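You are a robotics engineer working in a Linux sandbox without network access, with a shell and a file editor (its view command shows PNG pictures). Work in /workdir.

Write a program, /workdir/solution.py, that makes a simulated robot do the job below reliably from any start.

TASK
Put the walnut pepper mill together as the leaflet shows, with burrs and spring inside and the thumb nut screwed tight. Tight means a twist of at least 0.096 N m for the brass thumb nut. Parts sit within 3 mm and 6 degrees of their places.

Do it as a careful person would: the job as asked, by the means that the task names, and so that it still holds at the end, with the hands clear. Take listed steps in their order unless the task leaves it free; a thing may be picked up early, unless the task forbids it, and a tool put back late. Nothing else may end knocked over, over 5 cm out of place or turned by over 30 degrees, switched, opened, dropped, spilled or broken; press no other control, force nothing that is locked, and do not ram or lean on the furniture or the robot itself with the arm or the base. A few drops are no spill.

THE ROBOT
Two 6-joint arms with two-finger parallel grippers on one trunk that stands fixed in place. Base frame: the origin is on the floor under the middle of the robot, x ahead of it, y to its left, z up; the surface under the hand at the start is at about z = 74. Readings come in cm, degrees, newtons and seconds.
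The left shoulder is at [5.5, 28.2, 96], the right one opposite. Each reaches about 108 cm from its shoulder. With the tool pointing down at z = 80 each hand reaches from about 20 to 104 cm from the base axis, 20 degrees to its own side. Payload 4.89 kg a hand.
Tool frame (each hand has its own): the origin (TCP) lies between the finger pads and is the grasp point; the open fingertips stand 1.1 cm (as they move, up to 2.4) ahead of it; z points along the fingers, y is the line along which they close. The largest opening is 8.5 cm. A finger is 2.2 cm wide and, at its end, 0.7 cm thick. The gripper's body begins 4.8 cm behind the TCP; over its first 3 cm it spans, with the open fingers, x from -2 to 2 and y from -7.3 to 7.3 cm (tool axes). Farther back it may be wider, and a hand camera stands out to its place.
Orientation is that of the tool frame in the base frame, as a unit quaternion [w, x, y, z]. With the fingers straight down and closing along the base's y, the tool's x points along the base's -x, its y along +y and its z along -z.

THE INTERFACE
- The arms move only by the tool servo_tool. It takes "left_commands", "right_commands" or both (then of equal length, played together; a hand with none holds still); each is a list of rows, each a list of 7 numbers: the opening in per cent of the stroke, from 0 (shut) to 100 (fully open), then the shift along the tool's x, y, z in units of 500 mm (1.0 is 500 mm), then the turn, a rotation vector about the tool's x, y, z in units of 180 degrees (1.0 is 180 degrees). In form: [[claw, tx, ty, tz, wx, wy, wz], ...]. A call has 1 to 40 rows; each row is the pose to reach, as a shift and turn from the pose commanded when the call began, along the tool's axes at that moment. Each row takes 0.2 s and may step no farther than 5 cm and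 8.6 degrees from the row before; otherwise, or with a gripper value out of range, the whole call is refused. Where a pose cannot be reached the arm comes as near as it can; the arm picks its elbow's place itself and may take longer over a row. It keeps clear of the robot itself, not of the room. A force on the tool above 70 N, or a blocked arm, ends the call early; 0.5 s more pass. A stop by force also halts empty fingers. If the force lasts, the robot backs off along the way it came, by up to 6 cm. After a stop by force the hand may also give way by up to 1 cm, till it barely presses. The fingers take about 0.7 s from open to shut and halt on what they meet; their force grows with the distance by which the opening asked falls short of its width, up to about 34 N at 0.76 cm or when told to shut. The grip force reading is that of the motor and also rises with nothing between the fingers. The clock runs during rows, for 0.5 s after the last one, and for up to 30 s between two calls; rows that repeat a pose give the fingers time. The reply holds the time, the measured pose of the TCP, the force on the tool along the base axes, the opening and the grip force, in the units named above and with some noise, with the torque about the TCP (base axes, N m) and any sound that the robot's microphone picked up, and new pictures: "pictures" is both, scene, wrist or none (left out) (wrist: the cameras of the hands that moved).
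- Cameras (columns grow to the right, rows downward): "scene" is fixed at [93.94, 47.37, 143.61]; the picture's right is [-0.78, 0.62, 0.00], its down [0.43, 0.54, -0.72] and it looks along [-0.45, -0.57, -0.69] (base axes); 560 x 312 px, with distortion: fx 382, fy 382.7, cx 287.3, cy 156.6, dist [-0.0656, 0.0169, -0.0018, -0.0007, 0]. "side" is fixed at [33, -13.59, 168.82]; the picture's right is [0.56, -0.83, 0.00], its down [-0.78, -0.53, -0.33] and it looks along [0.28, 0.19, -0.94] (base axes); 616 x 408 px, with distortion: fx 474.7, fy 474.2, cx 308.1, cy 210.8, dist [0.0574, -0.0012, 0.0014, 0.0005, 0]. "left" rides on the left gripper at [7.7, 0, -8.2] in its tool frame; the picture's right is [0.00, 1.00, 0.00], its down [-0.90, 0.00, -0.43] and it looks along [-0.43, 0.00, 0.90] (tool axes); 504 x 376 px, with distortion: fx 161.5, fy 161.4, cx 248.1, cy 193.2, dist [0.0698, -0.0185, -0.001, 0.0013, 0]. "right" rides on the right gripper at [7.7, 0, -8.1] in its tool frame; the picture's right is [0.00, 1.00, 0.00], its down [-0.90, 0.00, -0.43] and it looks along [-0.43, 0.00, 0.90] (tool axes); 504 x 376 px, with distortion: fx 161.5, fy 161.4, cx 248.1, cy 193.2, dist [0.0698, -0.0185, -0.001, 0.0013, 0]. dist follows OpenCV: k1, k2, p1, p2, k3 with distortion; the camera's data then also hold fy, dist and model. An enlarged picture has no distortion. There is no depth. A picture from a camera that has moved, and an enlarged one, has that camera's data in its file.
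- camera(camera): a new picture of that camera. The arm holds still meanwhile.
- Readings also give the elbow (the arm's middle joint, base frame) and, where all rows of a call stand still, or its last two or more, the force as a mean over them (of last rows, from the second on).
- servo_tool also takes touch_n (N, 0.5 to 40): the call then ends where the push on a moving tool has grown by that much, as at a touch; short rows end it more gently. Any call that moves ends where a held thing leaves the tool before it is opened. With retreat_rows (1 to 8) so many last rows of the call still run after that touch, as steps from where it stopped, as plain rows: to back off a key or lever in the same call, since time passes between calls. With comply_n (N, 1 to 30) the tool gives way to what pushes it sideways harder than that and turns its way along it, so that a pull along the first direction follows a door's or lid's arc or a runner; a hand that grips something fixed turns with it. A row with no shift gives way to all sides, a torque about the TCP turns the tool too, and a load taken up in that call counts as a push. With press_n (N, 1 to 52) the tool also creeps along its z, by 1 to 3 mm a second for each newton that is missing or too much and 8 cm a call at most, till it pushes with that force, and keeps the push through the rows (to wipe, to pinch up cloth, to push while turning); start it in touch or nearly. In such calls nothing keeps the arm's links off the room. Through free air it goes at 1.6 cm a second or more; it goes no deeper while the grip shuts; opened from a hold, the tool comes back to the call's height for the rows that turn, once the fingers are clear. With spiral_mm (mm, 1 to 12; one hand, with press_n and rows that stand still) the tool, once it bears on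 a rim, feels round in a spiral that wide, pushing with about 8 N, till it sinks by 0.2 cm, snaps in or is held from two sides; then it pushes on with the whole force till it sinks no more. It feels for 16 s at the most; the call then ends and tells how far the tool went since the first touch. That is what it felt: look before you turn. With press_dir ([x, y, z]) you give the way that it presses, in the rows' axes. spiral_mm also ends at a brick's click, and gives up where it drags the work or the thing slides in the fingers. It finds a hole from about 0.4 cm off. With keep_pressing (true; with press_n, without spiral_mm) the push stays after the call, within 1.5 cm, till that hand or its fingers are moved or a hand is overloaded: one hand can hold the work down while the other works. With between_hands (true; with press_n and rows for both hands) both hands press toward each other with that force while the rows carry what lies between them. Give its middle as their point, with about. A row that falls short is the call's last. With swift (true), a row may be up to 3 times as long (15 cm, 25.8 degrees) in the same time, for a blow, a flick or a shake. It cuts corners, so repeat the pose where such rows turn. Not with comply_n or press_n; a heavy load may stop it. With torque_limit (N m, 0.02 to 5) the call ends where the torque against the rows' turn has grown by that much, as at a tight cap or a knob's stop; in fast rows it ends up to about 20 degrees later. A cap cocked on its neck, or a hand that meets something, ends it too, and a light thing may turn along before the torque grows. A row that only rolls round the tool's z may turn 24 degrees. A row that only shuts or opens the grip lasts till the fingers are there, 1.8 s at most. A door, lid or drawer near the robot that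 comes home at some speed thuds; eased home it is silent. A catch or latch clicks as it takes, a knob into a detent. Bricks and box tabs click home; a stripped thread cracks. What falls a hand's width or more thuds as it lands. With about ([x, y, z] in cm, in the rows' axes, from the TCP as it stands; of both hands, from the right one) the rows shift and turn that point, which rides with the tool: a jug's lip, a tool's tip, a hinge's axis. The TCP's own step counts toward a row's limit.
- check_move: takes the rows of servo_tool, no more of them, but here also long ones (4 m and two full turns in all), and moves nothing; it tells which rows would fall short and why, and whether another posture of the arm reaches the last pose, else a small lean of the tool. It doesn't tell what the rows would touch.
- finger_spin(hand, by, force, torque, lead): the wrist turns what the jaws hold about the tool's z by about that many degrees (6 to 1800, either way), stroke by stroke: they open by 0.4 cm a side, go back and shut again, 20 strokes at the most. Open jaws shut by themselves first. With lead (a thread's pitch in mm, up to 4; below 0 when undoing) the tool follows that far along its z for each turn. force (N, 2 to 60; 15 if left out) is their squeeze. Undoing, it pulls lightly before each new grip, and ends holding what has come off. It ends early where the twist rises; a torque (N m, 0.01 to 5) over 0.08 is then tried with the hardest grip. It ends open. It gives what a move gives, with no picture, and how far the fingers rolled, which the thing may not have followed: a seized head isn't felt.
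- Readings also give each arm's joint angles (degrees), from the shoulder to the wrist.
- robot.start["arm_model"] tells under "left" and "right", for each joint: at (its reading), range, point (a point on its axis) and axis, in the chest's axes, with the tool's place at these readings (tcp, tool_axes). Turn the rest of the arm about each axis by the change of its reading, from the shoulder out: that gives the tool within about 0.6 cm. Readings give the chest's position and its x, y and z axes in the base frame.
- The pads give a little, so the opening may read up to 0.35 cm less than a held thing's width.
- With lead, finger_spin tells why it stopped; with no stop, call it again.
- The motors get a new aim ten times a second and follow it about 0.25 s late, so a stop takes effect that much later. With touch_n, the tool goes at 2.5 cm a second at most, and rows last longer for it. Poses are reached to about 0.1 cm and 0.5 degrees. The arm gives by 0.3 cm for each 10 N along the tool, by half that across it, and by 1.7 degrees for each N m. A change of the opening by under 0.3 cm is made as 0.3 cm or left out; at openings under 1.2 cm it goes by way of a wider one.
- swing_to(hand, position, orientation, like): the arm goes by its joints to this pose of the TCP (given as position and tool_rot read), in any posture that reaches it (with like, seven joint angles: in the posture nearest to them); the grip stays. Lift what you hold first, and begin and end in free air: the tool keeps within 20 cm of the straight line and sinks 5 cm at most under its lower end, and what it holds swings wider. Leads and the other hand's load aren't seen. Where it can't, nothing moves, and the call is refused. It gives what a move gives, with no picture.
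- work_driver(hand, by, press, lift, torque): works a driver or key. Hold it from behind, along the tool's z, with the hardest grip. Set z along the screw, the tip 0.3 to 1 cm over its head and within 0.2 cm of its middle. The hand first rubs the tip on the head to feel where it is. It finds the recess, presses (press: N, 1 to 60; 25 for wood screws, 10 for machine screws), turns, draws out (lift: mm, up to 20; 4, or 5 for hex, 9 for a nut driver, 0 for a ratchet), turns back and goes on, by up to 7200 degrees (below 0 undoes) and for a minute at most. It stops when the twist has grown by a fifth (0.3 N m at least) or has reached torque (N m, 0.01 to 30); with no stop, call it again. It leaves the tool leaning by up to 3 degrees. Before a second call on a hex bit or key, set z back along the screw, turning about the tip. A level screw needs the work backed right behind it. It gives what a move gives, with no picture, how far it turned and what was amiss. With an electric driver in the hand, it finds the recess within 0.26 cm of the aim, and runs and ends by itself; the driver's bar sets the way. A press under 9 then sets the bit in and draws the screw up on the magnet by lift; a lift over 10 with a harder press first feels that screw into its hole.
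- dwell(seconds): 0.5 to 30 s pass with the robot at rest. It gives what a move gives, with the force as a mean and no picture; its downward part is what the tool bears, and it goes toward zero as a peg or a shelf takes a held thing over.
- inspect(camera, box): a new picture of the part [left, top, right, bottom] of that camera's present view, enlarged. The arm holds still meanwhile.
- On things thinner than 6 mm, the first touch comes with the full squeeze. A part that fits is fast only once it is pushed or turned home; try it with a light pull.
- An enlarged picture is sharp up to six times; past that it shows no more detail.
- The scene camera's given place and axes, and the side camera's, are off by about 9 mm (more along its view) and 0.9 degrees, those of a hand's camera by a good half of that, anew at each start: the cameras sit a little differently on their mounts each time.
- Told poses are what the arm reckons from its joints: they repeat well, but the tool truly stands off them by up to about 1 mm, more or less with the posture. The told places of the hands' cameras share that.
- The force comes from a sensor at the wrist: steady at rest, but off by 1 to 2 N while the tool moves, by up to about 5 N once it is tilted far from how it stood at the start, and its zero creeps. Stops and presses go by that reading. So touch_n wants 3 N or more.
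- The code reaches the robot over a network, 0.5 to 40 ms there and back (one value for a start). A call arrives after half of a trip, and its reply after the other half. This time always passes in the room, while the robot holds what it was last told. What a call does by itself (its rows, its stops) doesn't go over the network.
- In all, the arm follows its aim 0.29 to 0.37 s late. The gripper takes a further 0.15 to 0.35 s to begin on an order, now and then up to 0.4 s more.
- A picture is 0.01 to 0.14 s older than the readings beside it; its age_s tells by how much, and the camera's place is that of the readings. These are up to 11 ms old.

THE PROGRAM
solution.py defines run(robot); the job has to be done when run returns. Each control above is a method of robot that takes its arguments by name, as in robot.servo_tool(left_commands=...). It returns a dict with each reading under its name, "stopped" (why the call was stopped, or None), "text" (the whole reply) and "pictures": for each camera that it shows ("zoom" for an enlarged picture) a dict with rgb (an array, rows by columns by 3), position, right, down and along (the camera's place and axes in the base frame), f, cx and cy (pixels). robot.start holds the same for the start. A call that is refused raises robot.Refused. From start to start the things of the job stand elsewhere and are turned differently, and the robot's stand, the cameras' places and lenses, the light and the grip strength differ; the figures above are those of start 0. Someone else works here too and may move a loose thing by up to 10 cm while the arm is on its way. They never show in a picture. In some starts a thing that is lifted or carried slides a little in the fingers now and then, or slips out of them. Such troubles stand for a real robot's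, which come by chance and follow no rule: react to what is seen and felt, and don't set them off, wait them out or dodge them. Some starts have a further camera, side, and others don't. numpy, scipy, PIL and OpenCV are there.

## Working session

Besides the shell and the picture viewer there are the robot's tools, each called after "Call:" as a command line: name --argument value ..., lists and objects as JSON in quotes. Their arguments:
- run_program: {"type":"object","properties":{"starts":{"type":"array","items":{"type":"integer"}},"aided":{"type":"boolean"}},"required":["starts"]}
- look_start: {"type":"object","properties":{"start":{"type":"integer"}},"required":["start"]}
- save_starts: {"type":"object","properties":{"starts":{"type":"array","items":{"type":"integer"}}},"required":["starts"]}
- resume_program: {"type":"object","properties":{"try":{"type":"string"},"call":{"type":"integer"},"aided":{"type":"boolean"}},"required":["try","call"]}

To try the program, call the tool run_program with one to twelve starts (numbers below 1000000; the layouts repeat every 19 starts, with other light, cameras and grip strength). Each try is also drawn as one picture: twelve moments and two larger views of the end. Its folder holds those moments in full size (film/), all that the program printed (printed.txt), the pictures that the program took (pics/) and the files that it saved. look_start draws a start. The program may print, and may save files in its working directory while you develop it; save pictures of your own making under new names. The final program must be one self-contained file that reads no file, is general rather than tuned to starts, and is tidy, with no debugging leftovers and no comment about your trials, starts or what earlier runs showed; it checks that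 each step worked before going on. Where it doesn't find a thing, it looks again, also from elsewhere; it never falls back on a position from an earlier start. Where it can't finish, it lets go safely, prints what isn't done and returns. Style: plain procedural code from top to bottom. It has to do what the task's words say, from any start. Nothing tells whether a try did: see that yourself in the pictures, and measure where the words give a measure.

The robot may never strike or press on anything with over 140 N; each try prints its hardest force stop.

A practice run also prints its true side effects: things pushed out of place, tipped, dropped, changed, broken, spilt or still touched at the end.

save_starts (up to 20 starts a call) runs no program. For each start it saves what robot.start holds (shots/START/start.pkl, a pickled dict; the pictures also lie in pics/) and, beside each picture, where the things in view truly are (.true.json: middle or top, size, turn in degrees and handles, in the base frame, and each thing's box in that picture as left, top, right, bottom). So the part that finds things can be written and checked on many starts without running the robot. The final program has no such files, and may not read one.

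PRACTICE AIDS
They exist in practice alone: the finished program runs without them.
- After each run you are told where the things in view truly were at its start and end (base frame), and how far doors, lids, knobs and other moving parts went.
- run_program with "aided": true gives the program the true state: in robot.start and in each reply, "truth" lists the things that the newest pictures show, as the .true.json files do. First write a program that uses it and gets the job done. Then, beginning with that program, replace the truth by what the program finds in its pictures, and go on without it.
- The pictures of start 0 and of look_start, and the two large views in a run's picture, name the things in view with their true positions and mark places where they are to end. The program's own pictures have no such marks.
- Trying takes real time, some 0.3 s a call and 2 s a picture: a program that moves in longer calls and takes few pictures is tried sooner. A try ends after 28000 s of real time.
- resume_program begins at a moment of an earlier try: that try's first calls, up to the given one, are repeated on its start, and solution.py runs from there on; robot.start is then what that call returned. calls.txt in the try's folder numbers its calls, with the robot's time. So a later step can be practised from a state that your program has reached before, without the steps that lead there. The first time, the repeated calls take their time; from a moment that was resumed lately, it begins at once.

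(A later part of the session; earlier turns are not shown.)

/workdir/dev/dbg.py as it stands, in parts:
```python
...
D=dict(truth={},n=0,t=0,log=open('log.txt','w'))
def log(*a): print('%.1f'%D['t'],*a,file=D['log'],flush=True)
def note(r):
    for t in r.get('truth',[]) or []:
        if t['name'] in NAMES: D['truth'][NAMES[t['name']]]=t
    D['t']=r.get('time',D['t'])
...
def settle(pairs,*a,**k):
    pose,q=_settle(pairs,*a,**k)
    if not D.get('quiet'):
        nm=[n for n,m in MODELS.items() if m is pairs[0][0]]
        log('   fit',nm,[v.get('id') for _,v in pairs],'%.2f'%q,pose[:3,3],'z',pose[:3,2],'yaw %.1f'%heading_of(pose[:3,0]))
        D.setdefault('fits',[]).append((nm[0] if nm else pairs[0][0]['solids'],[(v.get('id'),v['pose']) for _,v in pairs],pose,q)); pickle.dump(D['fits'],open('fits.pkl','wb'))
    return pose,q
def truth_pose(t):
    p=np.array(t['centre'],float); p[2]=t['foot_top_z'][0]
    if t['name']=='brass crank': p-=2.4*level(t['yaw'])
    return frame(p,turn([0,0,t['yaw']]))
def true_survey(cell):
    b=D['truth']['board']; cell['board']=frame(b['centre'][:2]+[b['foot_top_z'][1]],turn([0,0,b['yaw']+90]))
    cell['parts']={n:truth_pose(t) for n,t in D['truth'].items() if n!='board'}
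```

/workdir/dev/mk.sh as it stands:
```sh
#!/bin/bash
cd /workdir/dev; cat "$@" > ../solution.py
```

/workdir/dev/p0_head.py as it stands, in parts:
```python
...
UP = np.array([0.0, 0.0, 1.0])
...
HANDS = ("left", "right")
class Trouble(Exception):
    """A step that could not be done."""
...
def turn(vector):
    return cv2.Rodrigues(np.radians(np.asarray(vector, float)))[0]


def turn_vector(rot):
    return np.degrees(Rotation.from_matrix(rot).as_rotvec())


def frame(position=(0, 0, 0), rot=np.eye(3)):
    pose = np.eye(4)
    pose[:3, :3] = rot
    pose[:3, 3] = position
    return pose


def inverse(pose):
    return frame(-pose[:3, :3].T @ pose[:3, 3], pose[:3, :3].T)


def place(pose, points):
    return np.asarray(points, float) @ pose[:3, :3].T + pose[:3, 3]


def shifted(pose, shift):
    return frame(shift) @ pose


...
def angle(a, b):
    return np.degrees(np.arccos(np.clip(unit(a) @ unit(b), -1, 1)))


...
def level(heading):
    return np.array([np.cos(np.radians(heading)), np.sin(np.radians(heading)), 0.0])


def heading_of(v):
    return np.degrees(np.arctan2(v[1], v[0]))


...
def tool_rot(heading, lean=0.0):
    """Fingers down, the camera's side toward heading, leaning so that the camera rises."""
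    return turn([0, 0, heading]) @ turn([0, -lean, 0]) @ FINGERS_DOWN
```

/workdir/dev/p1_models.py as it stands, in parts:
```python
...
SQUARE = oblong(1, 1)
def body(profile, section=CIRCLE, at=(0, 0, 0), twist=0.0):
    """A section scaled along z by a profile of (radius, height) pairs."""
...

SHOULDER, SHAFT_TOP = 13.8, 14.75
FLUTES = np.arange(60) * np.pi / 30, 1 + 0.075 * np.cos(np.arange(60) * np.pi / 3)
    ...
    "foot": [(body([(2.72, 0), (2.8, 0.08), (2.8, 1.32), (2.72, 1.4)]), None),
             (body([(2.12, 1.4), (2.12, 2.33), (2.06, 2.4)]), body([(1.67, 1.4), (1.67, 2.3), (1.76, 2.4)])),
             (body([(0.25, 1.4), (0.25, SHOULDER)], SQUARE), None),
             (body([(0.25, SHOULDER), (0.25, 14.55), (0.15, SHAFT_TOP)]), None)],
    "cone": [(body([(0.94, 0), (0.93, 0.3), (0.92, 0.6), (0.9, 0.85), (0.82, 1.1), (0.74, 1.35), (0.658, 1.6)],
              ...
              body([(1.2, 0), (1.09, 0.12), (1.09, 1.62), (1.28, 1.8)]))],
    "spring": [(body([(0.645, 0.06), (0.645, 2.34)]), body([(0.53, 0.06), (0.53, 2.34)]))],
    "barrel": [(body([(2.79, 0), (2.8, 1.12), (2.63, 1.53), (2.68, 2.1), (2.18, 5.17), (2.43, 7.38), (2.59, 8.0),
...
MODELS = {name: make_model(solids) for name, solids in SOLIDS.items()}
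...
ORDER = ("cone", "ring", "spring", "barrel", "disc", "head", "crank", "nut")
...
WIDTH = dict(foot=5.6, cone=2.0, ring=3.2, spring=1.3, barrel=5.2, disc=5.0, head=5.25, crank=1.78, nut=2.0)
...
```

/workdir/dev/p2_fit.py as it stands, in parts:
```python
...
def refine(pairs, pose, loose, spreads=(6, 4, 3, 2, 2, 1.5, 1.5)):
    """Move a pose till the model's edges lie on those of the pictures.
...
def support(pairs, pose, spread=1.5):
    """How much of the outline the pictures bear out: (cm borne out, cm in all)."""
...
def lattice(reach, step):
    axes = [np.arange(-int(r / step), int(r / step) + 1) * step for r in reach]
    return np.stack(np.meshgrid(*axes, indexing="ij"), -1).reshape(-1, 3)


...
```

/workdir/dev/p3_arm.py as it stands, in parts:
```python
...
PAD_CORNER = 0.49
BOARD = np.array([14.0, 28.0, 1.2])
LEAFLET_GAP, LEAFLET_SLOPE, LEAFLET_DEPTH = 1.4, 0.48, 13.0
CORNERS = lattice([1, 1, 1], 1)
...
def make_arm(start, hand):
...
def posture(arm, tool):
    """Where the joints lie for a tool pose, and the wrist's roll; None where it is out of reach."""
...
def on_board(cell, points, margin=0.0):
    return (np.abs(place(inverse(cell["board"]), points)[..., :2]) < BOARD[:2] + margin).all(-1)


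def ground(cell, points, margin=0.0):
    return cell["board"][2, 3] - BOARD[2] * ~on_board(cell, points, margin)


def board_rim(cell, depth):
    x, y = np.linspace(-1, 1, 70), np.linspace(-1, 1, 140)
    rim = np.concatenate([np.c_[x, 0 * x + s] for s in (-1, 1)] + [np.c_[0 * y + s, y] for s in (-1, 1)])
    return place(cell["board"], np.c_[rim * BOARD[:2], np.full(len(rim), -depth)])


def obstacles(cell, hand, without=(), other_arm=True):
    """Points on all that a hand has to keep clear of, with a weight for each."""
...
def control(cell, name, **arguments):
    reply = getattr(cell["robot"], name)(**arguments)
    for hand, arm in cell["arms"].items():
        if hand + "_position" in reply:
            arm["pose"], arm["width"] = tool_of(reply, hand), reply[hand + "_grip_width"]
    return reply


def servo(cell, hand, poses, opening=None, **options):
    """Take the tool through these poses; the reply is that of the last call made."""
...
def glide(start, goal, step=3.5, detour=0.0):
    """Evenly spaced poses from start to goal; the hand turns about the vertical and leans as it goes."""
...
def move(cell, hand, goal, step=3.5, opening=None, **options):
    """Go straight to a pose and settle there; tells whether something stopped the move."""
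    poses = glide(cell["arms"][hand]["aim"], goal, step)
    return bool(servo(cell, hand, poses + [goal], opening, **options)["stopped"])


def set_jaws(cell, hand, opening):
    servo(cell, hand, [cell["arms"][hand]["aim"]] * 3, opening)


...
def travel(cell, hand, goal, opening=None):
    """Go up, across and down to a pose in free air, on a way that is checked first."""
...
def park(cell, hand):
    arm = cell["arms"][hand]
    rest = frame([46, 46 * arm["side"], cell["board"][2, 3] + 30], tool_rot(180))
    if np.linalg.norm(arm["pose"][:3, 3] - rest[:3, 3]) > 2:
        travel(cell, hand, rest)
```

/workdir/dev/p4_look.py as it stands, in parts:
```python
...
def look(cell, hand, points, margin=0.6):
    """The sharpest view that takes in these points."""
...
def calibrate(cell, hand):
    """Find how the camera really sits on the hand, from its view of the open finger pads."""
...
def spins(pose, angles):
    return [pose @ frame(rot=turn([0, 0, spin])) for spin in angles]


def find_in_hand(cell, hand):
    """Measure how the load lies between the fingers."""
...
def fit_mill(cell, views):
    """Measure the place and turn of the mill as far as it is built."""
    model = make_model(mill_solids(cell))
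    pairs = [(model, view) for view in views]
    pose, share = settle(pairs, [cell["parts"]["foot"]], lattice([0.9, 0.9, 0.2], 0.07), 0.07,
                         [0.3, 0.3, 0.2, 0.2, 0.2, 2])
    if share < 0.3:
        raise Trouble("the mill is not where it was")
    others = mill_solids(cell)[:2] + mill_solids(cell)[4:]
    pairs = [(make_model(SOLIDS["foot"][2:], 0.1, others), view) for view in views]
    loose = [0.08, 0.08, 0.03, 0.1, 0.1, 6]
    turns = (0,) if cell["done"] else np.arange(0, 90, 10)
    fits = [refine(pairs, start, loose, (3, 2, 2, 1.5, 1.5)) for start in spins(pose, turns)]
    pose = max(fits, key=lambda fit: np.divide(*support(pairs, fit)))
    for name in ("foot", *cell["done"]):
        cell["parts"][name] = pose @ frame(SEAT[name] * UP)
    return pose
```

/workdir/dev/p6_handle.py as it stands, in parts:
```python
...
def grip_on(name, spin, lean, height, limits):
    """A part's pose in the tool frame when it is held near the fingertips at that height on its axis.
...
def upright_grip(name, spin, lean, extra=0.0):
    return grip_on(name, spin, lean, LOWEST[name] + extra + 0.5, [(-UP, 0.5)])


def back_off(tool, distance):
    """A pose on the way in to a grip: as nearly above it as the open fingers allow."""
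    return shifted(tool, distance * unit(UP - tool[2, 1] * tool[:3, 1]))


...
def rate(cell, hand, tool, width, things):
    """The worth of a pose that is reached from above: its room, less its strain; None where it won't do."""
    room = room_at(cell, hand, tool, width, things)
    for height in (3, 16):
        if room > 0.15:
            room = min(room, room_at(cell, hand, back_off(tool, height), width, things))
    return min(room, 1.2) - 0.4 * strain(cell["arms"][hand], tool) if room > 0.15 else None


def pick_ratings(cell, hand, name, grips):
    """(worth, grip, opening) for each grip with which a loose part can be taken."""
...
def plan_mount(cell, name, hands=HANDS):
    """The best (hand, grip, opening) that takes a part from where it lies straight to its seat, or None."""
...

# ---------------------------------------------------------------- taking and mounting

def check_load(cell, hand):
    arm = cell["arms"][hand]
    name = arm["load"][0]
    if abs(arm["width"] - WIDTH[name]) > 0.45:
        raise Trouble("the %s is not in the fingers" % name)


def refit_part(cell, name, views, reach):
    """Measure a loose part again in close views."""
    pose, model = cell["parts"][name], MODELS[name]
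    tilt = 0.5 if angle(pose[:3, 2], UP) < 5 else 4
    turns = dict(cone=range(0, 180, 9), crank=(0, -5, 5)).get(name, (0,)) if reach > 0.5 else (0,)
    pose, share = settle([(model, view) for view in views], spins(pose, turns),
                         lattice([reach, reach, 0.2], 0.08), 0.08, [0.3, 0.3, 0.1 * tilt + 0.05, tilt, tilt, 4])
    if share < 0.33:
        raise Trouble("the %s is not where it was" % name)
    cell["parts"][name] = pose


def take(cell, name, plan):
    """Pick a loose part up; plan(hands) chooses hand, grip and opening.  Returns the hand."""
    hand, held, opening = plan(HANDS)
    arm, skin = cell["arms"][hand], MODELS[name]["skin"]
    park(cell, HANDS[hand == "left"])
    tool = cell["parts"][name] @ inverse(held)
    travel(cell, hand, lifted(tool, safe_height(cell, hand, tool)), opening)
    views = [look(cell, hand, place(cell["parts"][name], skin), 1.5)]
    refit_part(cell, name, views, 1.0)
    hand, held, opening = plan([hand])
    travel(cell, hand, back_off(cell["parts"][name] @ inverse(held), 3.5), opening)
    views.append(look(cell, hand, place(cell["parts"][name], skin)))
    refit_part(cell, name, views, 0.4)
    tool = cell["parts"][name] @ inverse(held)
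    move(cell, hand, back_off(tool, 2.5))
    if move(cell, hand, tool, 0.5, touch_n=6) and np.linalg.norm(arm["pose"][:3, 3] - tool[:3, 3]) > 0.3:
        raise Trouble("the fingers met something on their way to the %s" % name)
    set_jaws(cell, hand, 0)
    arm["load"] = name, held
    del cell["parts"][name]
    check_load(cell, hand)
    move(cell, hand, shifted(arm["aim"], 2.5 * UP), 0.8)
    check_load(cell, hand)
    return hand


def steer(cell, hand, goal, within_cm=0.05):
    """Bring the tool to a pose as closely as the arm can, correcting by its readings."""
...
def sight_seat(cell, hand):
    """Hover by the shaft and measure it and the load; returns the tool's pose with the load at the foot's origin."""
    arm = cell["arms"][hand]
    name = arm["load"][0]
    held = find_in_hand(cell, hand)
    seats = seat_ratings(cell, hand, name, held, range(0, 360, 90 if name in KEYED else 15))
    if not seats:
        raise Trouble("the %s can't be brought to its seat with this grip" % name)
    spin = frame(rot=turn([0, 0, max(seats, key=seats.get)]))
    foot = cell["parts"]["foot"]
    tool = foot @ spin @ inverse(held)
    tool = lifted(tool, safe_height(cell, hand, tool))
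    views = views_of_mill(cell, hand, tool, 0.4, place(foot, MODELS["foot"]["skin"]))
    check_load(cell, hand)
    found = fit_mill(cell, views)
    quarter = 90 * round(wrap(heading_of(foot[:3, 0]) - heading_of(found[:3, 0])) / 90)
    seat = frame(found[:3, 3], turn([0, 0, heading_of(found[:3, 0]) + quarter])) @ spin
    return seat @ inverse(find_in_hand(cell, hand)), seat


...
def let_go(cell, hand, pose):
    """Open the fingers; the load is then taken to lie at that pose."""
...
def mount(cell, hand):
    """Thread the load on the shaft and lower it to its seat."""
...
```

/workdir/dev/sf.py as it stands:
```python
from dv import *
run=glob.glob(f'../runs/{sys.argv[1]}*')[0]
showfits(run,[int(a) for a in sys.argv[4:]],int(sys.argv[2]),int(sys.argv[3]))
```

View /workdir/pics/s.png

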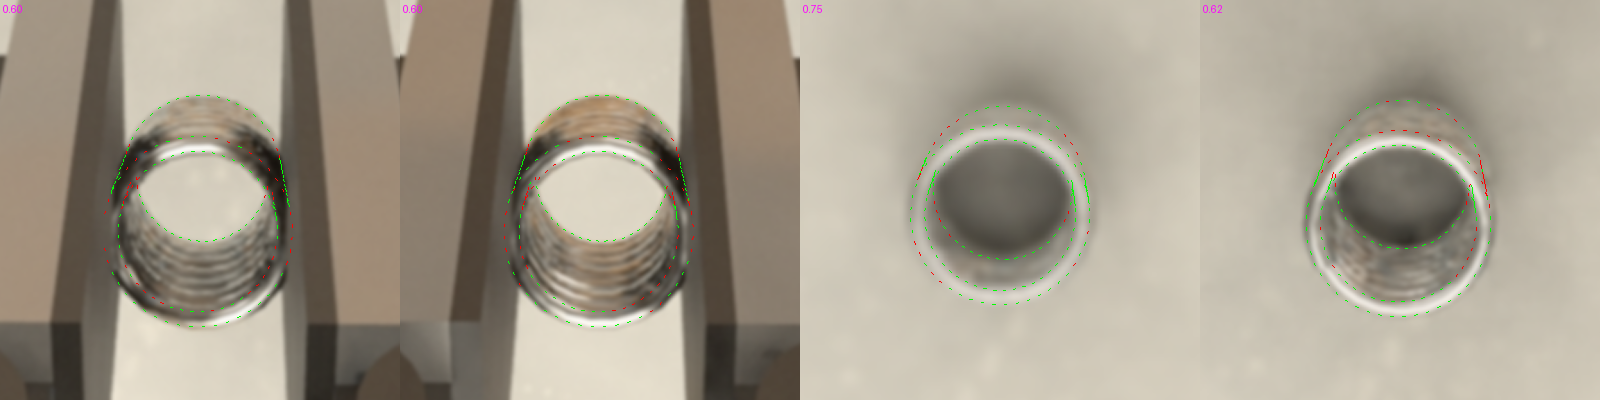

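```bash
cd /workdir/dev; python - <<'E'
s=open('p1_models.py').read()
s=s.replace("SHOULDER, SHAFT_TOP = 13.8, 14.75","SHOULDER, SHAFT_TOP = 13.82, 14.8")
s=s.replace("(body([(0.25, 1.4), (0.25, SHOULDER)], SQUARE), None)","(body([(0.242, 1.4), (0.242, SHOULDER)], SQUARE), None)")
s=s.replace("[(0.25, SHOULDER), (0.25, 14.55), (0.15, SHAFT_TOP)]","[(0.246, SHOULDER), (0.246, 14.64), (0.158, SHAFT_TOP)]")
s=s.replace("[(2.12, 1.4), (2.12, 2.33), (2.06, 2.4)]","[(2.1, 1.4), (2.1, 2.4)]")
s=s.replace("[(0.645, 0.06), (0.645, 2.34)]), body([(0.53, 0.06), (0.53, 2.34)])","[(0.625, 0.05), (0.625, 2.35)]), body([(0.525, 0.05), (0.525, 2.35)])")
open('p1_models.py','w').write(s)
s=open('p3_arm.py').read()
s=s.replace('''    return (np.abs(place(inverse(cell["board"]), points)[..., :2]) < BOARD[:2] + margin).all(-1)
''','''    over = np.abs(place(inverse(cell["board"]), points)[..., :2]) - BOARD[:2] + BOARD_CORNER
    return np.linalg.norm(np.maximum(over, 0), axis=-1) < BOARD_CORNER + margin
''')
s=s.replace("BOARD = np.array([14.0, 28.0, 1.2])\n","BOARD, BOARD_CORNER = np.array([14.0, 28.0, 1.2]), 2.0\n")
s=s.replace('''def board_rim(''','''def at_rest(cell, name, pose):
    """A part's pose, raised or lowered till it touches the board or the table."""
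    points = place(pose, MODELS[name]["edges"][:, :3])
    return shifted(pose, (ground(cell, points, -0.3) - points[:, 2]).max() * UP)


def board_rim(''')
open('p3_arm.py','w').write(s)
s=open('p4_look.py').read()
s=s.replace('''    pose = max(fits, key=lambda fit: np.divide(*support(pairs, fit)))
''','''    pose = refine(pairs, max(fits, key=lambda fit: np.divide(*support(pairs, fit))), loose, (2, 1.5, 1.5))
''')
open('p4_look.py','w').write(s)
s=open('p6_handle.py').read()
s=s.replace("for height in (3, 16):","for height in (3, 7, 11, 15):")
a=s.index("def refit_part"); b=s.index("def take(")
s=s[:a]+'''def refit_part(cell, name, views, reach):
    """Measure a loose part again in close views."""
    pose, pairs = at_rest(cell, name, cell["parts"][name]), [(MODELS[name], view) for view in views]
    loose = [0.3, 0.3, 0.015, 0.3, 0.3, 4] if angle(pose[:3, 2], UP) < 5 else [0.3, 0.3, 0.08, 4, 4, 4]
    turns = dict(cone=range(0, 180, 9), crank=(0, -5, 5)).get(name, (0,)) if reach > 0.5 else (0,)
    pose, share = settle(pairs, spins(pose, turns), lattice([reach, reach, 0], 0.06), 0.06, loose)
    if share < 0.33:
        raise Trouble("the %s is not where it was" % name)
    cell["parts"][name] = at_rest(cell, name, pose)


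'''+s[b:]
s+='''def plan_hold(cell, hand):
    """The best (worth, tool pose) with which a hand can steady the mill by its foot, or None."""
    things = obstacles(cell, hand, ["foot"], False)
    tools = [cell["parts"]["foot"] @ inverse(upright_grip("foot", spin, 60)) for spin in range(0, 360, 15)]
    rated = [(rate(cell, hand, tool, 8.0, things), tool) for tool in tools]
    return max((pair for pair in rated if pair[0] is not None), key=lambda pair: pair[0], default=None)


def steady_mill(cell, hand):
    plan = plan_hold(cell, hand)
    if plan is None:
        raise Trouble("the %s hand has no room to steady the mill" % hand)
    travel(cell, hand, back_off(plan[1], 2.5), 8.0)
    move(cell, hand, plan[1], 0.4, touch_n=6)
    servo(cell, hand, [cell["arms"][hand]["aim"]] * 3, WIDTH["foot"] + 0.5)
    set_jaws(cell, hand, 0)
    if abs(cell["arms"][hand]["width"] - WIDTH["foot"]) > 0.45:
        raise Trouble("the mill's foot is not in the fingers")


'''
open('p6_handle.py','w').write(s)
E
cat >> dbg.py <<'E'
def checkpoint(cell,tag):
    pickle.dump(({k:v for k,v in cell.items() if k!='robot'},D['truth']),open('ck_%s_%d.pkl'%(tag,D['calls']),'wb')); log('checkpoint',tag,D['calls'])
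def tr(*names): return ' '.join('%s %s %s tilt %s yaw %s;'%(n,D['truth'][n]['centre'],D['truth'][n]['foot_top_z'],D['truth'][n]['tilt'],D['truth'][n]['yaw']) for n in names)
E
cat > r1.py <<'E'
def run(robot):
    note(robot.start)
    cell=dict(robot=robot,arms={h:make_arm(robot.start,h) for h in HANDS},done=[])
    for h in HANDS: print(calibrate(cell,h))
    true_survey(cell)
    try:
      for name in ORDER:
        hand=take(cell,name,lambda hands:plan_mount(cell,name,hands))
        if name=='nut': break
        mount(cell,hand)
        look(cell,hand,place(cell['parts']['foot'],MODELS['foot']['skin']))
        print(hand,tr(name),cell['parts']['foot'][:3,3],'%.1f'%heading_of(cell['parts']['foot'][:3,0]))
      park(cell,hand); other=HANDS[hand=='left']; arm=cell['arms'][hand]
      steady_mill(cell,other)
      tool,seat=sight_seat(cell,hand)
      move(cell, hand, shifted(tool, (SHAFT_TOP + 1.5) * UP), 2.0)
      steer(cell, hand, shifted(tool, (SHAFT_TOP + 0.4) * UP))
      cell['tool']=tool; checkpoint(cell,'nut')
      move(cell,hand,shifted(arm['aim'],-1.2*UP),.08,touch_n=4)
      print('touch at',arm['pose'][2,3]-tool[2,3])
      for k in range(4):
        r=control(cell,'finger_spin',hand=hand,by=1080,force=20,torque=.13,lead=1)
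        print(r['stopped'],[l for l in r['text'].split('\n') if not l.startswith(('left_','right_','time:','chest'))],arm['pose'][2,3]-tool[2,3])
        look(cell,hand,place(cell['parts']['foot'],[[0,0,13],[0,0,16]]),2)
        print(tr('nut','foot'))
        if r['stopped']: break
    except Exception: traceback.print_exc()
E
./mk.sh p0*.py p1*.py p2*.py p3*.py p4*.py p6*.py dbg.py r1.py
```

```text
(no output)
```

Call:
run_program --starts '[0]' --aided true

```text
start 0: the program ran to its end; ended at 325 s after 172 calls; force stops 0; side effects: none; picture: runs/009_start0/film.png
truly, at the start (base frame, cm): mill foot middle [61.8, -2.1, 82.6], turned 85.0 degrees; white cone burr middle [59.4, -17.4, 76.0], turned -50.0 degrees; grey ring burr middle [53.1, 5.6, 76.1], turned 170.0 degrees; steel spring middle [64.0, -17.7, 76.4], turned -45.0 degrees; walnut barrel middle [57.3, 18.5, 79.6], turned 161.0 degrees; brass bearing disc middle [75.5, -15.3, 75.7], turned -63.0 degrees; walnut mill head middle [66.0, -25.6, 76.4], turned -66.0 degrees; brass crank middle [49.6, -15.1, 75.1], turned 100.0 degrees; brass thumb nut middle [56.1, -5.4, 76.1], turned -23.0 degrees; grey plastic board middle [65.8, -7.0, 74.6], turned -90.0 degrees; pepper mill leaflet middle [92.7, -5.8, 87.3], turned -92.0 degrees
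truly, at the end (base frame, cm): mill foot middle [61.8, -2.1, 82.6], turned 85.0 degrees; white cone burr middle [61.8, -2.1, 77.4], turned -97.0 degrees; grey ring burr middle [61.8, -2.1, 77.5], turned -157.0 degrees; steel spring middle [61.9, -2.1, 79.4], turned -72.0 degrees; walnut barrel middle [61.8, -2.1, 81.0], turned 132.0 degrees; brass bearing disc middle [61.8, -2.1, 85.3], turned -52.0 degrees; walnut mill head middle [61.8, -2.0, 87.0], turned -55.0 degrees; brass crank middle [59.4, -1.9, 89.3], turned 176.0 degrees; brass thumb nut middle [56.1, -5.4, 76.1], turned -23.0 degrees; grey plastic board middle [65.8, -7.0, 74.6], turned -90.0 degrees; herb rub tin middle [38.8, 56.5, 75.2], turned -79.0 degrees; pepper mill leaflet middle [92.7, -5.8, 87.3], turned -92.0 degrees; brown gift box right inner wall middle [39.5, 65.8, 74.1], turned to -0.0 degrees (shut 90.0, open 0.0); brown gift box right wall top middle [39.5, 68.8, 74.1], turned to -0.0 degrees (shut 90.0, open 0.0); brown gift box right outer wall middle [39.5, 71.9, 74.1], turned to -0.0 degrees (shut 90.0, open 0.0); brown gift box right back ear middle [47.3, 72.8, 74.1], turned to 0.0 degrees (shut 90.0, open 0.0)
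truly, parts that move: brown gift box right inner wall turns from 90 (shut) to 0 (open) degrees: -0 at the start, -0 to -0 on the way, -0 at the end; brown gift box right wall top turns from 90 (shut) to 0 (open) degrees: -0 at the start, -0 to -0 on the way, -0 at the end; brown gift box right outer wall turns from 90 (shut) to 0 (open) degrees: -0 at the start, -0 to -0 on the way, -0 at the end; brown gift box right back ear turns from 90 (shut) to 0 (open) degrees: 0 at the start, 0 to 0 on the way, 0 at the end; brown gift box right lid wing turns from 90 (shut) to 0 (open) degrees: 0 at the start, 0 to 0 on the way, 0 at the end; brown gift box right front ear turns from 90 (shut) to 0 (open) degrees: -0 at the start, -0 to -0 on the way, -0 at the end
True
True
cone release 2.25 got to 2.23
right cone [61.8, -2.1, 77.4] [76.6, 78.2] tilt 0 yaw -97.0; [61.79 -2.16 75.22] -94.5
ring release 1.70 got to 1.72
left ring [61.8, -2.1, 77.5] [76.6, 78.4] tilt 0 yaw -157.0; [61.75 -2.09 75.16] -96.9
spring release 3.00 got to 3.06
right spring [61.9, -2.1, 79.4] [78.2, 80.6] tilt 0 yaw -72.0; [61.79 -2.13 75.24] -94.5
barrel release 1.40 got to 1.39
left barrel [61.8, -2.1, 81.0] [76.6, 85.4] tilt 0 yaw 132.0; [61.76 -2.1  75.15] -92.7
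disc release 9.95 got to 10.01
right disc [61.8, -2.1, 85.3] [84.8, 85.7] tilt 0 yaw -52.0; [61.78 -2.11 75.18] -97.0
head release 10.55 got to 10.61
right head [61.8, -2.0, 87.0] [85.7, 88.2] tilt 0 yaw -55.0; [61.77 -2.12 75.21] -96.8
crank release 13.05 got to 13.14
right crank [59.4, -1.9, 89.3] [87.7, 90.9] tilt 9 yaw 176.0; [61.75 -2.2  75.24] 176.2
Traceback (most recent call last):
  File "solution.py", line 1015, in run
    hand=take(cell,name,lambda hands:plan_mount(cell,name,hands))
  File "solution.py", line 849, in take
    hand, held, opening = plan(HANDS)
    ^^^^^^^^^^^^^^^^^^^
TypeError: cannot unpack non-iterable NoneType object
```

```bash
cd /workdir/dev; python - <<'E'
s=open('p6_handle.py').read()
a=s.index("# ---------------------------------------------------------------- taking and mounting")
s=s[:a]+'''def shifting_grips(cell, name):
    """Grips with which a part can be set down upright, or on its side if it is upside down."""
    part = cell["parts"][name]
    tilt = angle(part[:3, 2], UP)
    if tilt < 40:
        grips = [upright_grip(name, spin, lean, extra) for spin in range(0, 360, 15) for lean in (0, 25, -25, 45)
                 for extra in ((0, 0.3) if tilt > 8 or name == "crank" else (0,))]
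        knob = frame([-4.9, 0, 0])
        return grips + [upright_grip(name, spin, lean, 0.9) @ knob for spin in range(0, 360, 15) for lean in (0, 25, -25)
                        if name == "crank"]
    down, waist = -part[2, :3], WAIST[name]
    middle = place(part, waist * UP)
    floor = (down, middle[2] - ground(cell, middle) - 0.2)
    if tilt < 125:
        return [grip_on(name, heading_of(down) + spin, lean, waist, [floor, (-UP, waist - 0.15)])
                for spin in (-15, 0, 15, 165, 180, 195) for lean in (-45, -35, 35, 45, 55)]
    return [grip_on(name, spin, lean, waist, [floor, (-np.sign(lean) * level(spin), WIDTH[name] / 2 - 0.15)])
            for spin in range(0, 360, 15) for lean in (-135, 135)]


def plan_shift(cell, name, hands=HANDS):
    """The best (hand, grip, opening) for moving a part to a better place, or None."""
    plans = [(worth - 0.5 * (np.linalg.norm(held[:2, 3]) > 4.5 and name == "crank"), hand, held, opening)
             for hand in hands for worth, held, opening in pick_ratings(cell, hand, name, shifting_grips(cell, name))]
    return max(plans, key=lambda plan: plan[0])[1:] if plans else None


def free_spots(cell, name, near):
    """Places on the board with room all round, the best first."""
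    spots = place(cell["board"], lattice([8, 22, 0], 2) - [1, 0, 0])
    room = np.full(len(spots), 7.0)
    for other, pose in cell["parts"].items():
        points = place(pose, MODELS[other]["skin"])
        gaps = np.linalg.norm(spots[:, None, :2] - points[:, :2], axis=2) - 0.4 * (points[:, 2] - spots[:, 2:])
        room = np.minimum(room, gaps.min(1) - MODELS[name]["half"][0] + 1)
    handy = np.abs(spots[:, 1]) + np.abs(spots[:, 0] - 62)
    return spots[np.argsort(0.04 * np.linalg.norm(spots - near, axis=1) + (0.2 if name == "foot" else 0.03) * handy - room)]


'''+s[a:]
a=s.index("def plan_hold(")
s=s[:a]+'''def set_down(cell, hand):
    """Put the load down on a free spot of the board, as nearly upright as the grip allows."""
    arm = cell["arms"][hand]
    held, name = find_in_hand(cell, hand), arm["load"][0]
    lean = np.degrees(np.arctan2(held[0, 2], -held[2, 2]))
    lean -= 90 * np.sign(lean) * (abs(lean) > 90)
    things = obstacles(cell, hand)
    places = []
    for rank, spot in enumerate(free_spots(cell, name, arm["pose"][:3, 3])[:40:4]):
        for heading in range(0, 360, 20):
            part = frame(rot=tool_rot(heading, lean)) @ held
            part = at_rest(cell, name, shifted(part, spot - place(part, MODELS[name]["middle"])))
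            worth = rate(cell, hand, shifted(part @ inverse(held), 0.3 * UP), WIDTH[name] + 1.2, things)
            if worth is not None:
                places.append((worth - 0.15 * rank, part))
    if not places:
        raise Trouble("there is no room to put the %s down" % name)
    part = max(places, key=lambda pair: pair[0])[1]
    tool = part @ inverse(held)
    travel(cell, hand, shifted(tool, 1.5 * UP))
    check_load(cell, hand)
    move(cell, hand, shifted(tool, -0.05 * UP), 0.1, touch_n=3.5)
    let_go(cell, hand, part)


'''+s[a:]
s=s.replace('''    spin = frame(rot=turn([0, 0, max(seats, key=seats.get)]))
    foot = cell["parts"]["foot"]
''','''    foot = cell["parts"]["foot"]
    if name == "crank" and "nut" in cell["parts"]:
        to_nut = place(inverse(foot), cell["parts"]["nut"][:3, 3])
        seats = {spin: worth - max(level(spin) @ to_nut, 0) * 100 / np.linalg.norm(to_nut) ** 3
                 for spin, worth in seats.items()}
    spin = frame(rot=turn([0, 0, max(seats, key=seats.get)]))
''')
open('p6_handle.py','w').write(s)
s=open('p1_models.py').read()
s=s.replace('''LEANS = ''','''WAIST = dict(foot=0.9, cone=0.6, ring=0.9, spring=1.2, barrel=4.6, disc=0.75, head=1.15, crank=0.4, nut=0.7)
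LEANS = ''')
open('p1_models.py','w').write(s)
s=open('r1.py').read()
s=s.replace('''        hand=take(''','''        if plan_mount(cell,name) is None:
            set_down(cell,take(cell,name,lambda hands:plan_shift(cell,name,hands)))
        hand=take(''')
open('r1.py','w').write(s)
E
./mk.sh p0*.py p1*.py p2*.py p3*.py p4*.py p6*.py dbg.py r1.py
```

```text
(no output)
```

Call:
run_program --starts '[0]' --aided true

```text
start 0: the program ran to its end; ended at 82 s after 38 calls; force stops 0; side effects: none; picture: runs/010_start0/film.png
truly, at the start (base frame, cm): mill foot middle [61.8, -2.1, 82.6], turned 85.0 degrees; white cone burr middle [59.4, -17.4, 76.0], turned -50.0 degrees; grey ring burr middle [53.1, 5.6, 76.1], turned 170.0 degrees; steel spring middle [64.0, -17.7, 76.4], turned -45.0 degrees; walnut barrel middle [57.3, 18.5, 79.6], turned 161.0 degrees; brass bearing disc middle [75.5, -15.3, 75.7], turned -63.0 degrees; walnut mill head middle [66.0, -25.6, 76.4], turned -66.0 degrees; brass crank middle [49.6, -15.1, 75.1], turned 100.0 degrees; brass thumb nut middle [56.1, -5.4, 76.1], turned -23.0 degrees; grey plastic board middle [65.8, -7.0, 74.6], turned -90.0 degrees; pepper mill leaflet middle [92.7, -5.8, 87.3], turned -92.0 degrees
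truly, at the end (base frame, cm): mill foot middle [61.8, -2.1, 82.6], turned 85.0 degrees; white cone burr middle [61.8, -2.1, 77.4], turned -95.0 degrees; grey ring burr middle [57.5, 2.4, 76.1], turned 168.0 degrees; steel spring middle [64.0, -17.7, 76.4], turned -45.0 degrees; walnut barrel middle [57.3, 18.5, 79.6], turned 161.0 degrees; brass bearing disc middle [75.5, -15.3, 75.7], turned -63.0 degrees; walnut mill head middle [66.0, -25.6, 76.4], turned -66.0 degrees; brass crank middle [49.6, -15.1, 75.1], turned 100.0 degrees; brass thumb nut middle [56.1, -5.4, 76.1], turned -23.0 degrees; grey plastic board middle [65.8, -7.0, 74.6], turned -90.0 degrees; pepper mill leaflet middle [92.7, -5.8, 87.3], turned -92.0 degrees
truly, parts that move: brown gift box right inner wall turns from 90 (shut) to 0 (open) degrees: -0 at the start, -0 to -0 on the way, -0 at the end; brown gift box right wall top turns from 90 (shut) to 0 (open) degrees: -0 at the start, -0 to -0 on the way, -0 at the end; brown gift box right outer wall turns from 90 (shut) to 0 (open) degrees: -0 at the start, -0 to -0 on the way, -0 at the end; brown gift box right back ear turns from 90 (shut) to 0 (open) degrees: 0 at the start, 0 to 0 on the way, 0 at the end; brown gift box right lid wing turns from 90 (shut) to 0 (open) degrees: 0 at the start, 0 to 0 on the way, 0 at the end; brown gift box right front ear turns from 90 (shut) to 0 (open) degrees: -0 at the start, -0 to -0 on the way, -0 at the end
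True
True
cone release 2.25 got to 2.32
right cone [61.8, -2.1, 77.4] [76.6, 78.2] tilt 0 yaw -95.0; [61.81 -2.16 75.25] -94.7
Traceback (most recent call last):
  File "solution.py", line 1086, in run
    hand=take(cell,name,lambda hands:plan_mount(cell,name,hands))
  File "solution.py", line 907, in take
    check_load(cell, hand)
    ~~~~~~~~~~^^^^^^^^^^^^
  File "solution.py", line 873, in check_load
    raise Trouble("the %s is not in the fingers" % name)
<run_path>.Trouble: the ring is not in the fingers
```

```bash
cd /workdir/runs/010_start0; tail -12 log.txt | cut -c1-200; cd ../../dev; python sf.py 010 504 2 12 13
```

```text
55.4 #29 servo_tool right 11 {} [62.22 -2.15 94.49] F [0.6, -0.7, 0.8] T [0.08, 0.02, -0.07] w 3.23 j7 22.7  right joints allow a turn about the tool's z of: [150.0, -190.0]
55.4 #30 view 11 right [205. 181. 289. 243.]
68.5 #31 servo_tool right 16 {} [ 45.95 -45.97 105.25] F [-0.1, 0.2, 0.6] T [-0.02, -0.04, -0.01] w 3.23 j7 -25.0  right joints allow a turn about the tool's z of: [200.0, -150.0]
72.2 #32 servo_tool left 15 {} [53.36  5.51 94.5 ] F [0.5, 0.5, -0.8] T [-0.07, 0.11, 0.03] w 4.83 j7 11.2  left joints allow a turn about the tool's z of: [180.0, -160.0]
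72.2 #33 view 12 left [209. 183. 293. 245.]
72.2    fit ['ring'] [12] 0.67 [53.07  5.59 75.2 ] z [ 0. -0.  1.] yaw 170.3
76.4 #34 servo_tool left 6 {} [53.38  5.52 81.79] F [0.4, 0.0, -0.1] T [0.0, 0.04, -0.01] w 4.83 j7 11.2  left joints allow a turn about the tool's z of: [180.0, -160.0]
76.4 #35 view 13 left [212. 196. 296. 259.]
76.4    fit ['ring'] [12, 13] 0.37 [53.07  5.59 75.21] z [ 0.01 -0.    1.  ] yaw 170.2
77.6 #36 servo_tool left 2 {} [53.38  5.5  80.78] F [0.5, 0.0, -0.2] T [0.0, 0.05, -0.01] w 4.83 j7 11.2  left joints allow a turn about the tool's z of: [180.0, -160.0]
79.7 #37 servo_tool left 7 {'touch_n': 6} [53.41  5.51 78.34] F [0.8, -0.3, -0.7] T [0.06, 0.13, -0.03] w 4.83 j7 11.2  left joints allow a turn about the tool's z of: [180.0, -160.0]
81.7 #38 servo_tool left 3 {} [53.42  5.52 78.33] F [0.9, -0.1, 0.1] T [0.0, 0.09, -0.01] w 0.0 j7 10.9  left joints allow a turn about the tool's z of: [180.0, -160.0]
```

View /workdir/pics/s.png

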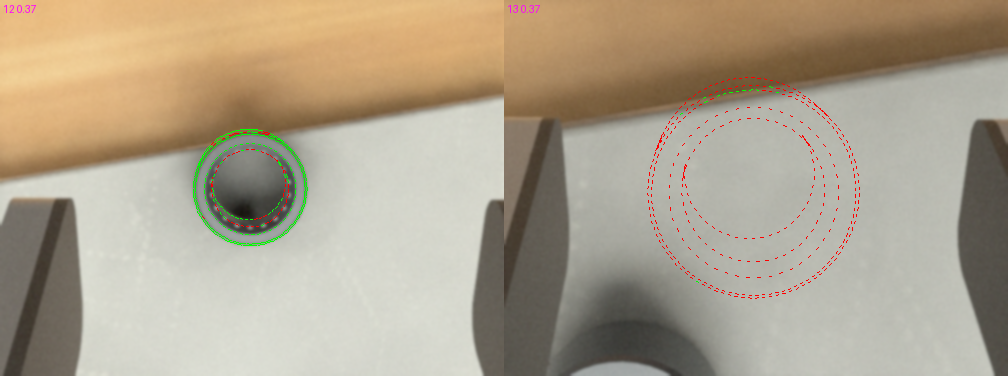

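```bash
cd /workdir/dev; python - <<'E'
s=open('p6_handle.py').read()
s=s.replace('''    pose, share = settle(pairs, spins(pose, turns), lattice([reach, reach, 0], 0.06), 0.06, loose)
    if share < 0.33:''','''    pose = settle(pairs, spins(pose, turns), lattice([reach, reach, 0], 0.06), 0.06, loose)[0]
    if np.divide(*support(pairs[-1:], pose, 2.5)) < 0.35:''')
open('p6_handle.py','w').write(s)
s=open('r1.py').read()
s=s.replace('''        if plan_mount(cell,name) is None:
            set_down(cell,take(cell,name,lambda hands:plan_shift(cell,name,hands)))
        hand=take(cell,name,lambda hands:plan_mount(cell,name,hands))
''','''        for k in range(3):
          try:
            if name=='nut' and plan_mount(cell,name) is None:
                set_down(cell,take(cell,name,lambda hands:plan_shift(cell,name,hands)))
            hand=take(cell,name,lambda hands:plan_mount(cell,name,hands)); break
          except Trouble as e:
            print(e)
            for h in HANDS: cell['arms'][h]['load']=None; set_jaws(cell,h,6)
            note(robot.camera(camera='scene')); D['calls']+=1
            cell['parts'][name]=truth_pose(D['truth'][name])
''')
open('r1.py','w').write(s)
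E
./mk.sh p0*.py p1*.py p2*.py p3*.py p4*.py p6*.py dbg.py r1.py
```

```text
(no output)
```

Call:
run_program --starts '[0]' --aided true

```text
start 0: the program ran to its end; ended at 392 s after 202 calls; force stops 0; side effects: pm nut is still touched; picture: runs/011_start0/film.png
truly, at the start (base frame, cm): mill foot middle [61.8, -2.1, 82.6], turned 85.0 degrees; white cone burr middle [59.4, -17.4, 76.0], turned -50.0 degrees; grey ring burr middle [53.1, 5.6, 76.1], turned 170.0 degrees; steel spring middle [64.0, -17.7, 76.4], turned -45.0 degrees; walnut barrel middle [57.3, 18.5, 79.6], turned 161.0 degrees; brass bearing disc middle [75.5, -15.3, 75.7], turned -63.0 degrees; walnut mill head middle [66.0, -25.6, 76.4], turned -66.0 degrees; brass crank middle [49.6, -15.1, 75.1], turned 100.0 degrees; brass thumb nut middle [56.1, -5.4, 76.1], turned -23.0 degrees; grey plastic board middle [65.8, -7.0, 74.6], turned -90.0 degrees; pepper mill leaflet middle [92.7, -5.8, 87.3], turned -92.0 degrees
truly, at the end (base frame, cm): mill foot middle [61.8, -2.1, 82.6], turned 85.0 degrees; white cone burr middle [61.8, -2.0, 77.4], turned -95.0 degrees; grey ring burr middle [61.9, -2.1, 77.5], turned -158.0 degrees; steel spring middle [61.8, -2.0, 79.4], turned -72.0 degrees; walnut barrel middle [61.8, -2.0, 81.0], turned 130.0 degrees; brass bearing disc middle [61.8, -2.0, 85.3], turned -50.0 degrees; walnut mill head middle [61.8, -2.0, 87.0], turned -55.0 degrees; brass crank middle [61.9, 0.4, 89.3], turned 86.0 degrees; brass thumb nut middle [46.0, -46.0, 103.5], turned -32.0 degrees; grey plastic board middle [65.8, -7.0, 74.6], turned -90.0 degrees; pepper mill leaflet middle [92.7, -5.8, 87.3], turned -92.0 degrees
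truly, parts that move: brown gift box right inner wall turns from 90 (shut) to 0 (open) degrees: -0 at the start, -0 to -0 on the way, -0 at the end; brown gift box right wall top turns from 90 (shut) to 0 (open) degrees: -0 at the start, -0 to -0 on the way, -0 at the end; brown gift box right outer wall turns from 90 (shut) to 0 (open) degrees: -0 at the start, -0 to -0 on the way, -0 at the end; brown gift box right back ear turns from 90 (shut) to 0 (open) degrees: 0 at the start, 0 to 0 on the way, 0 at the end; brown gift box right lid wing turns from 90 (shut) to 0 (open) degrees: 0 at the start, 0 to 0 on the way, 0 at the end; brown gift box right front ear turns from 90 (shut) to 0 (open) degrees: -0 at the start, -0 to -0 on the way, -0 at the end
True
True
cone release 2.25 got to 2.31
right cone [61.8, -2.0, 77.4] [76.6, 78.2] tilt 0 yaw -95.0; [61.79 -2.16 75.2 ] -95.0
ring release 1.75 got to 1.76
left ring [61.9, -2.1, 77.5] [76.6, 78.4] tilt 0 yaw -158.0; [61.79 -2.08 75.23] -97.6
spring release 3.00 got to 3.05
right spring [61.8, -2.0, 79.4] [78.2, 80.6] tilt 0 yaw -72.0; [61.8  -2.09 75.19] -94.6
barrel release 1.40 got to 1.36
left barrel [61.8, -2.0, 81.0] [76.6, 85.4] tilt 0 yaw 130.0; [61.77 -2.04 75.26] -93.0
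disc release 9.90 got to 9.97
right disc [61.8, -2.0, 85.3] [84.8, 85.7] tilt 0 yaw -50.0; [61.8  -2.12 75.21] -95.2
head release 10.55 got to 10.66
right head [61.8, -2.0, 87.0] [85.7, 88.2] tilt 0 yaw -55.0; [61.78 -2.08 75.17] -97.1
crank release 13.05 got to 13.09
right crank [61.9, 0.4, 89.3] [87.8, 90.8] tilt 7 yaw 86.0; [61.74 -2.13 75.25] 86.5
Traceback (most recent call last):
  File "solution.py", line 1099, in run
    steady_mill(cell,other)
    ~~~~~~~~~~~^^^^^^^^^^^^
  File "solution.py", line 1031, in steady_mill
    raise Trouble("the mill's foot is not in the fingers")
<run_path>.Trouble: the mill's foot is not in the fingers
```

```bash
cd /workdir/runs/011_start0; tail -12 log.txt | cut -c1-260
```

```text
367.1    fit ['nut'] [57, 58] 0.78 [ 60.7  -17.06  75.22] z [-0.01  0.    1.  ] yaw -24.1
368.2 #192 servo_tool right 2 {} [ 60.7  -17.01  80.36] F [-0.3, -0.5, 1.3] T [0.06, -0.04, 0.02] w 3.61 j7 5.8  right joints allow a turn about the tool's z of: [170.0, -180.0]
370.1 #193 servo_tool right 6 {'touch_n': 6} [ 60.72 -17.03  77.89] F [-0.4, -0.4, 0.6] T [0.07, -0.06, 0.02] w 3.61 j7 5.7  right joints allow a turn about the tool's z of: [170.0, -180.0]
372.0 #194 servo_tool right 3 {} [ 60.72 -17.03  77.88] F [-0.5, -0.5, 0.4] T [0.09, -0.08, 0.02] w 1.98 j7 5.7  right joints allow a turn about the tool's z of: [170.0, -180.0]
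373.6 #195 servo_tool right 5 {} [ 60.71 -17.04  80.38] F [-0.4, 0.0, -0.7] T [0.01, -0.07, 0.0] w 1.98 j7 5.7  right joints allow a turn about the tool's z of: [170.0, -180.0]
376.0 #196 servo_tool right 8 {} [ 60.66 -17.07  94.68] F [-0.3, -0.3, 0.1] T [0.05, -0.02, 0.0] w 1.98 j7 5.7  right joints allow a turn about the tool's z of: [170.0, -180.0]
379.0 #197 servo_tool right 12 {} [ 46.01 -45.96 105.25] F [-0.3, -0.1, 0.1] T [0.02, -0.03, -0.03] w 1.98 j7 -24.9  right joints allow a turn about the tool's z of: [200.0, -150.0]
384.8 #198 servo_tool left 24 {} [60.47 -0.76 94.89] F [-0.4, 2.1, 0.4] T [-0.21, 0.13, -0.2] w 8.06 j7 -88.0  left joints allow a turn about the tool's z of: [10.0, -120.0]
385.6 #199 servo_tool left 7 {} [60.92 -2.38 94.52] F [-0.4, 1.5, 0.7] T [-0.2, 0.17, -0.14] w 8.06 j7 -94.9  left hand out of reach, approached as far as the arm can: row 1 (row 1: the arm would meet the robot's body; short by 0.4 cm and 1.0 degrees) | left j
387.9 #200 servo_tool left 8 {'touch_n': 6} [60.93 -2.34 92.01] F [-0.8, 1.6, 0.8] T [-0.21, 0.14, -0.17] w 8.06 j7 -95.0  left joints allow a turn about the tool's z of: [0.0, -120.0]
389.6 #201 servo_tool left 3 {} [60.93 -2.34 91.99] F [-0.9, 1.6, 0.5] T [-0.17, 0.12, -0.18] w 6.16 j7 -94.9  left joints allow a turn about the tool's z of: [10.0, -130.0]
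391.6 #202 servo_tool left 3 {} [60.93 -2.34 92.  ] F [-0.6, 1.1, 0.7] T [-0.16, 0.17, -0.11] w 0.0 j7 -94.9  left joints allow a turn about the tool's z of: [80.0, -270.0]
```

View /workdir/runs/011_start0/film.png

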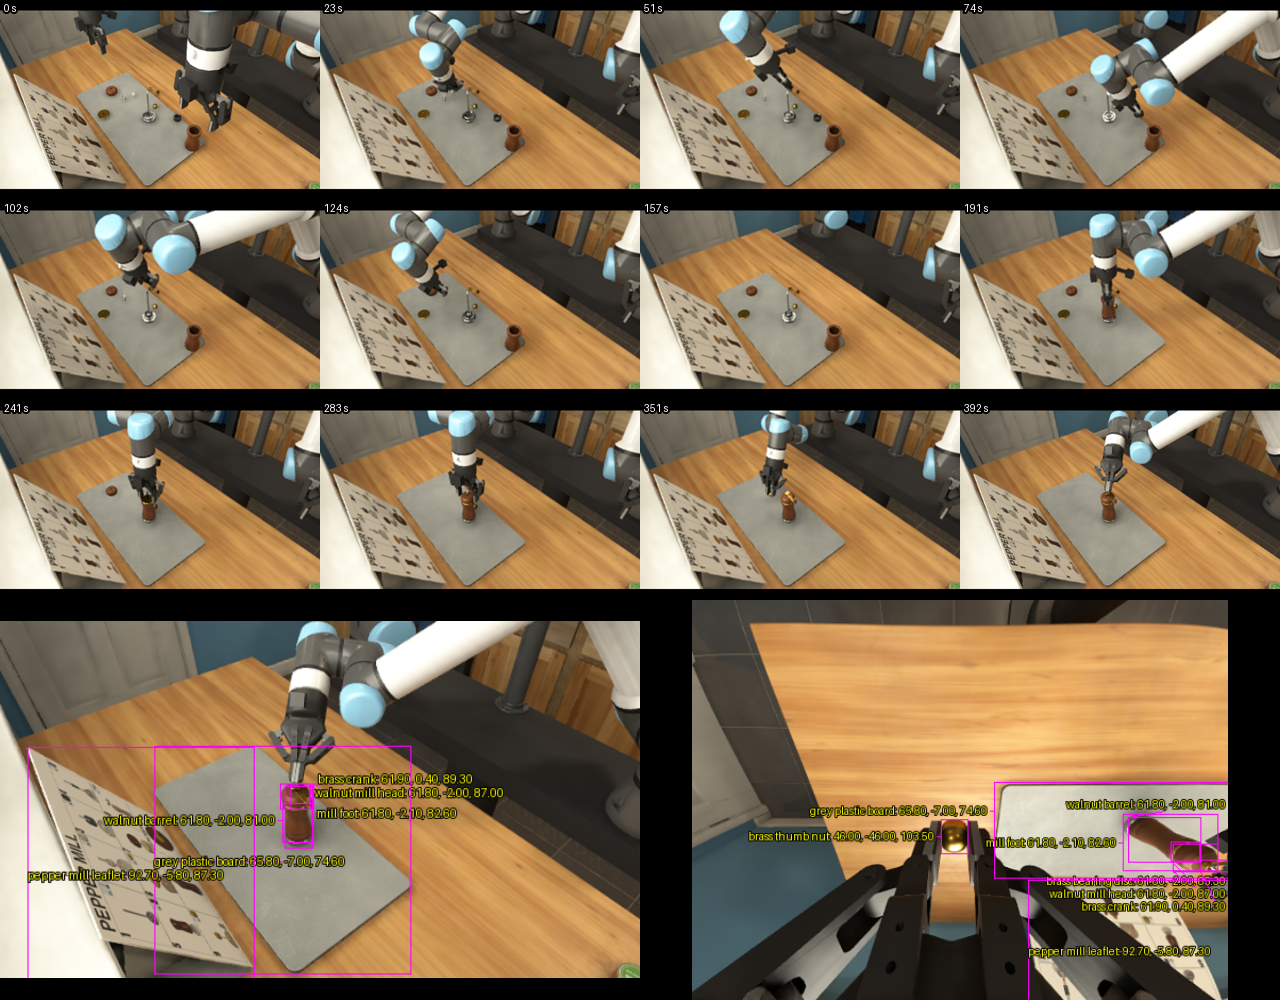

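```bash
cd /workdir/dev; cat > r2.py <<'E'
def run(robot):
    note(robot.start)
    cell=dict(robot=robot,arms={h:make_arm(robot.start,h) for h in HANDS},done=[])
    true_survey(cell)
    park(cell,'right'); h='left'; arm=cell['arms'][h]; out=[]; shown=0
    for pos in ([62,-2,100],[45,15,100]):
      travel(cell,h,frame(pos,tool_rot(180)))
      for op in (8.5,3):
        set_jaws(cell,h,op)
        for lean in (27.5,45,60,-45):
          s=''
          for hd in range(0,360,20):
            goal=frame([pos[0],pos[1],78],tool_rot(hd,lean)); way=None
            for det in (0,360):
                w=glide(arm['aim'],goal,detour=det); st=[posture(arm,p) for p in w]
                if None not in st and np.abs(np.diff([x['roll'] for x in st])).max()<90: way=w; break
            if way is None: s+='-'; continue
            way=way[2::3]+[goal]
            steps=[inverse(arm['aim'])@p for p in way]
            rows=[[100*op/8.5,*map(float,np.r_[p[:3,3]/50,turn_vector(p[:3,:3])/180])] for p in steps]
            try: t=robot.check_move(left_commands=rows)['text']
            except robot.Refused as e: t='refused '+str(e)
            bad='short' in t or 'refused' in t
            if bad and shown<3: print(t[:400]); shown+=1
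            s+='X' if bad else '.'
            out.append((pos,op,lean,hd,bad,t,goal,st[-1]))
          print(pos,op,lean,s)
    pickle.dump((out,arm),open('chk.pkl','wb'))
E
./mk.sh p0*.py p1*.py p2*.py p3*.py p4*.py p6*.py dbg.py r2.py
```

```text
(no output)
```

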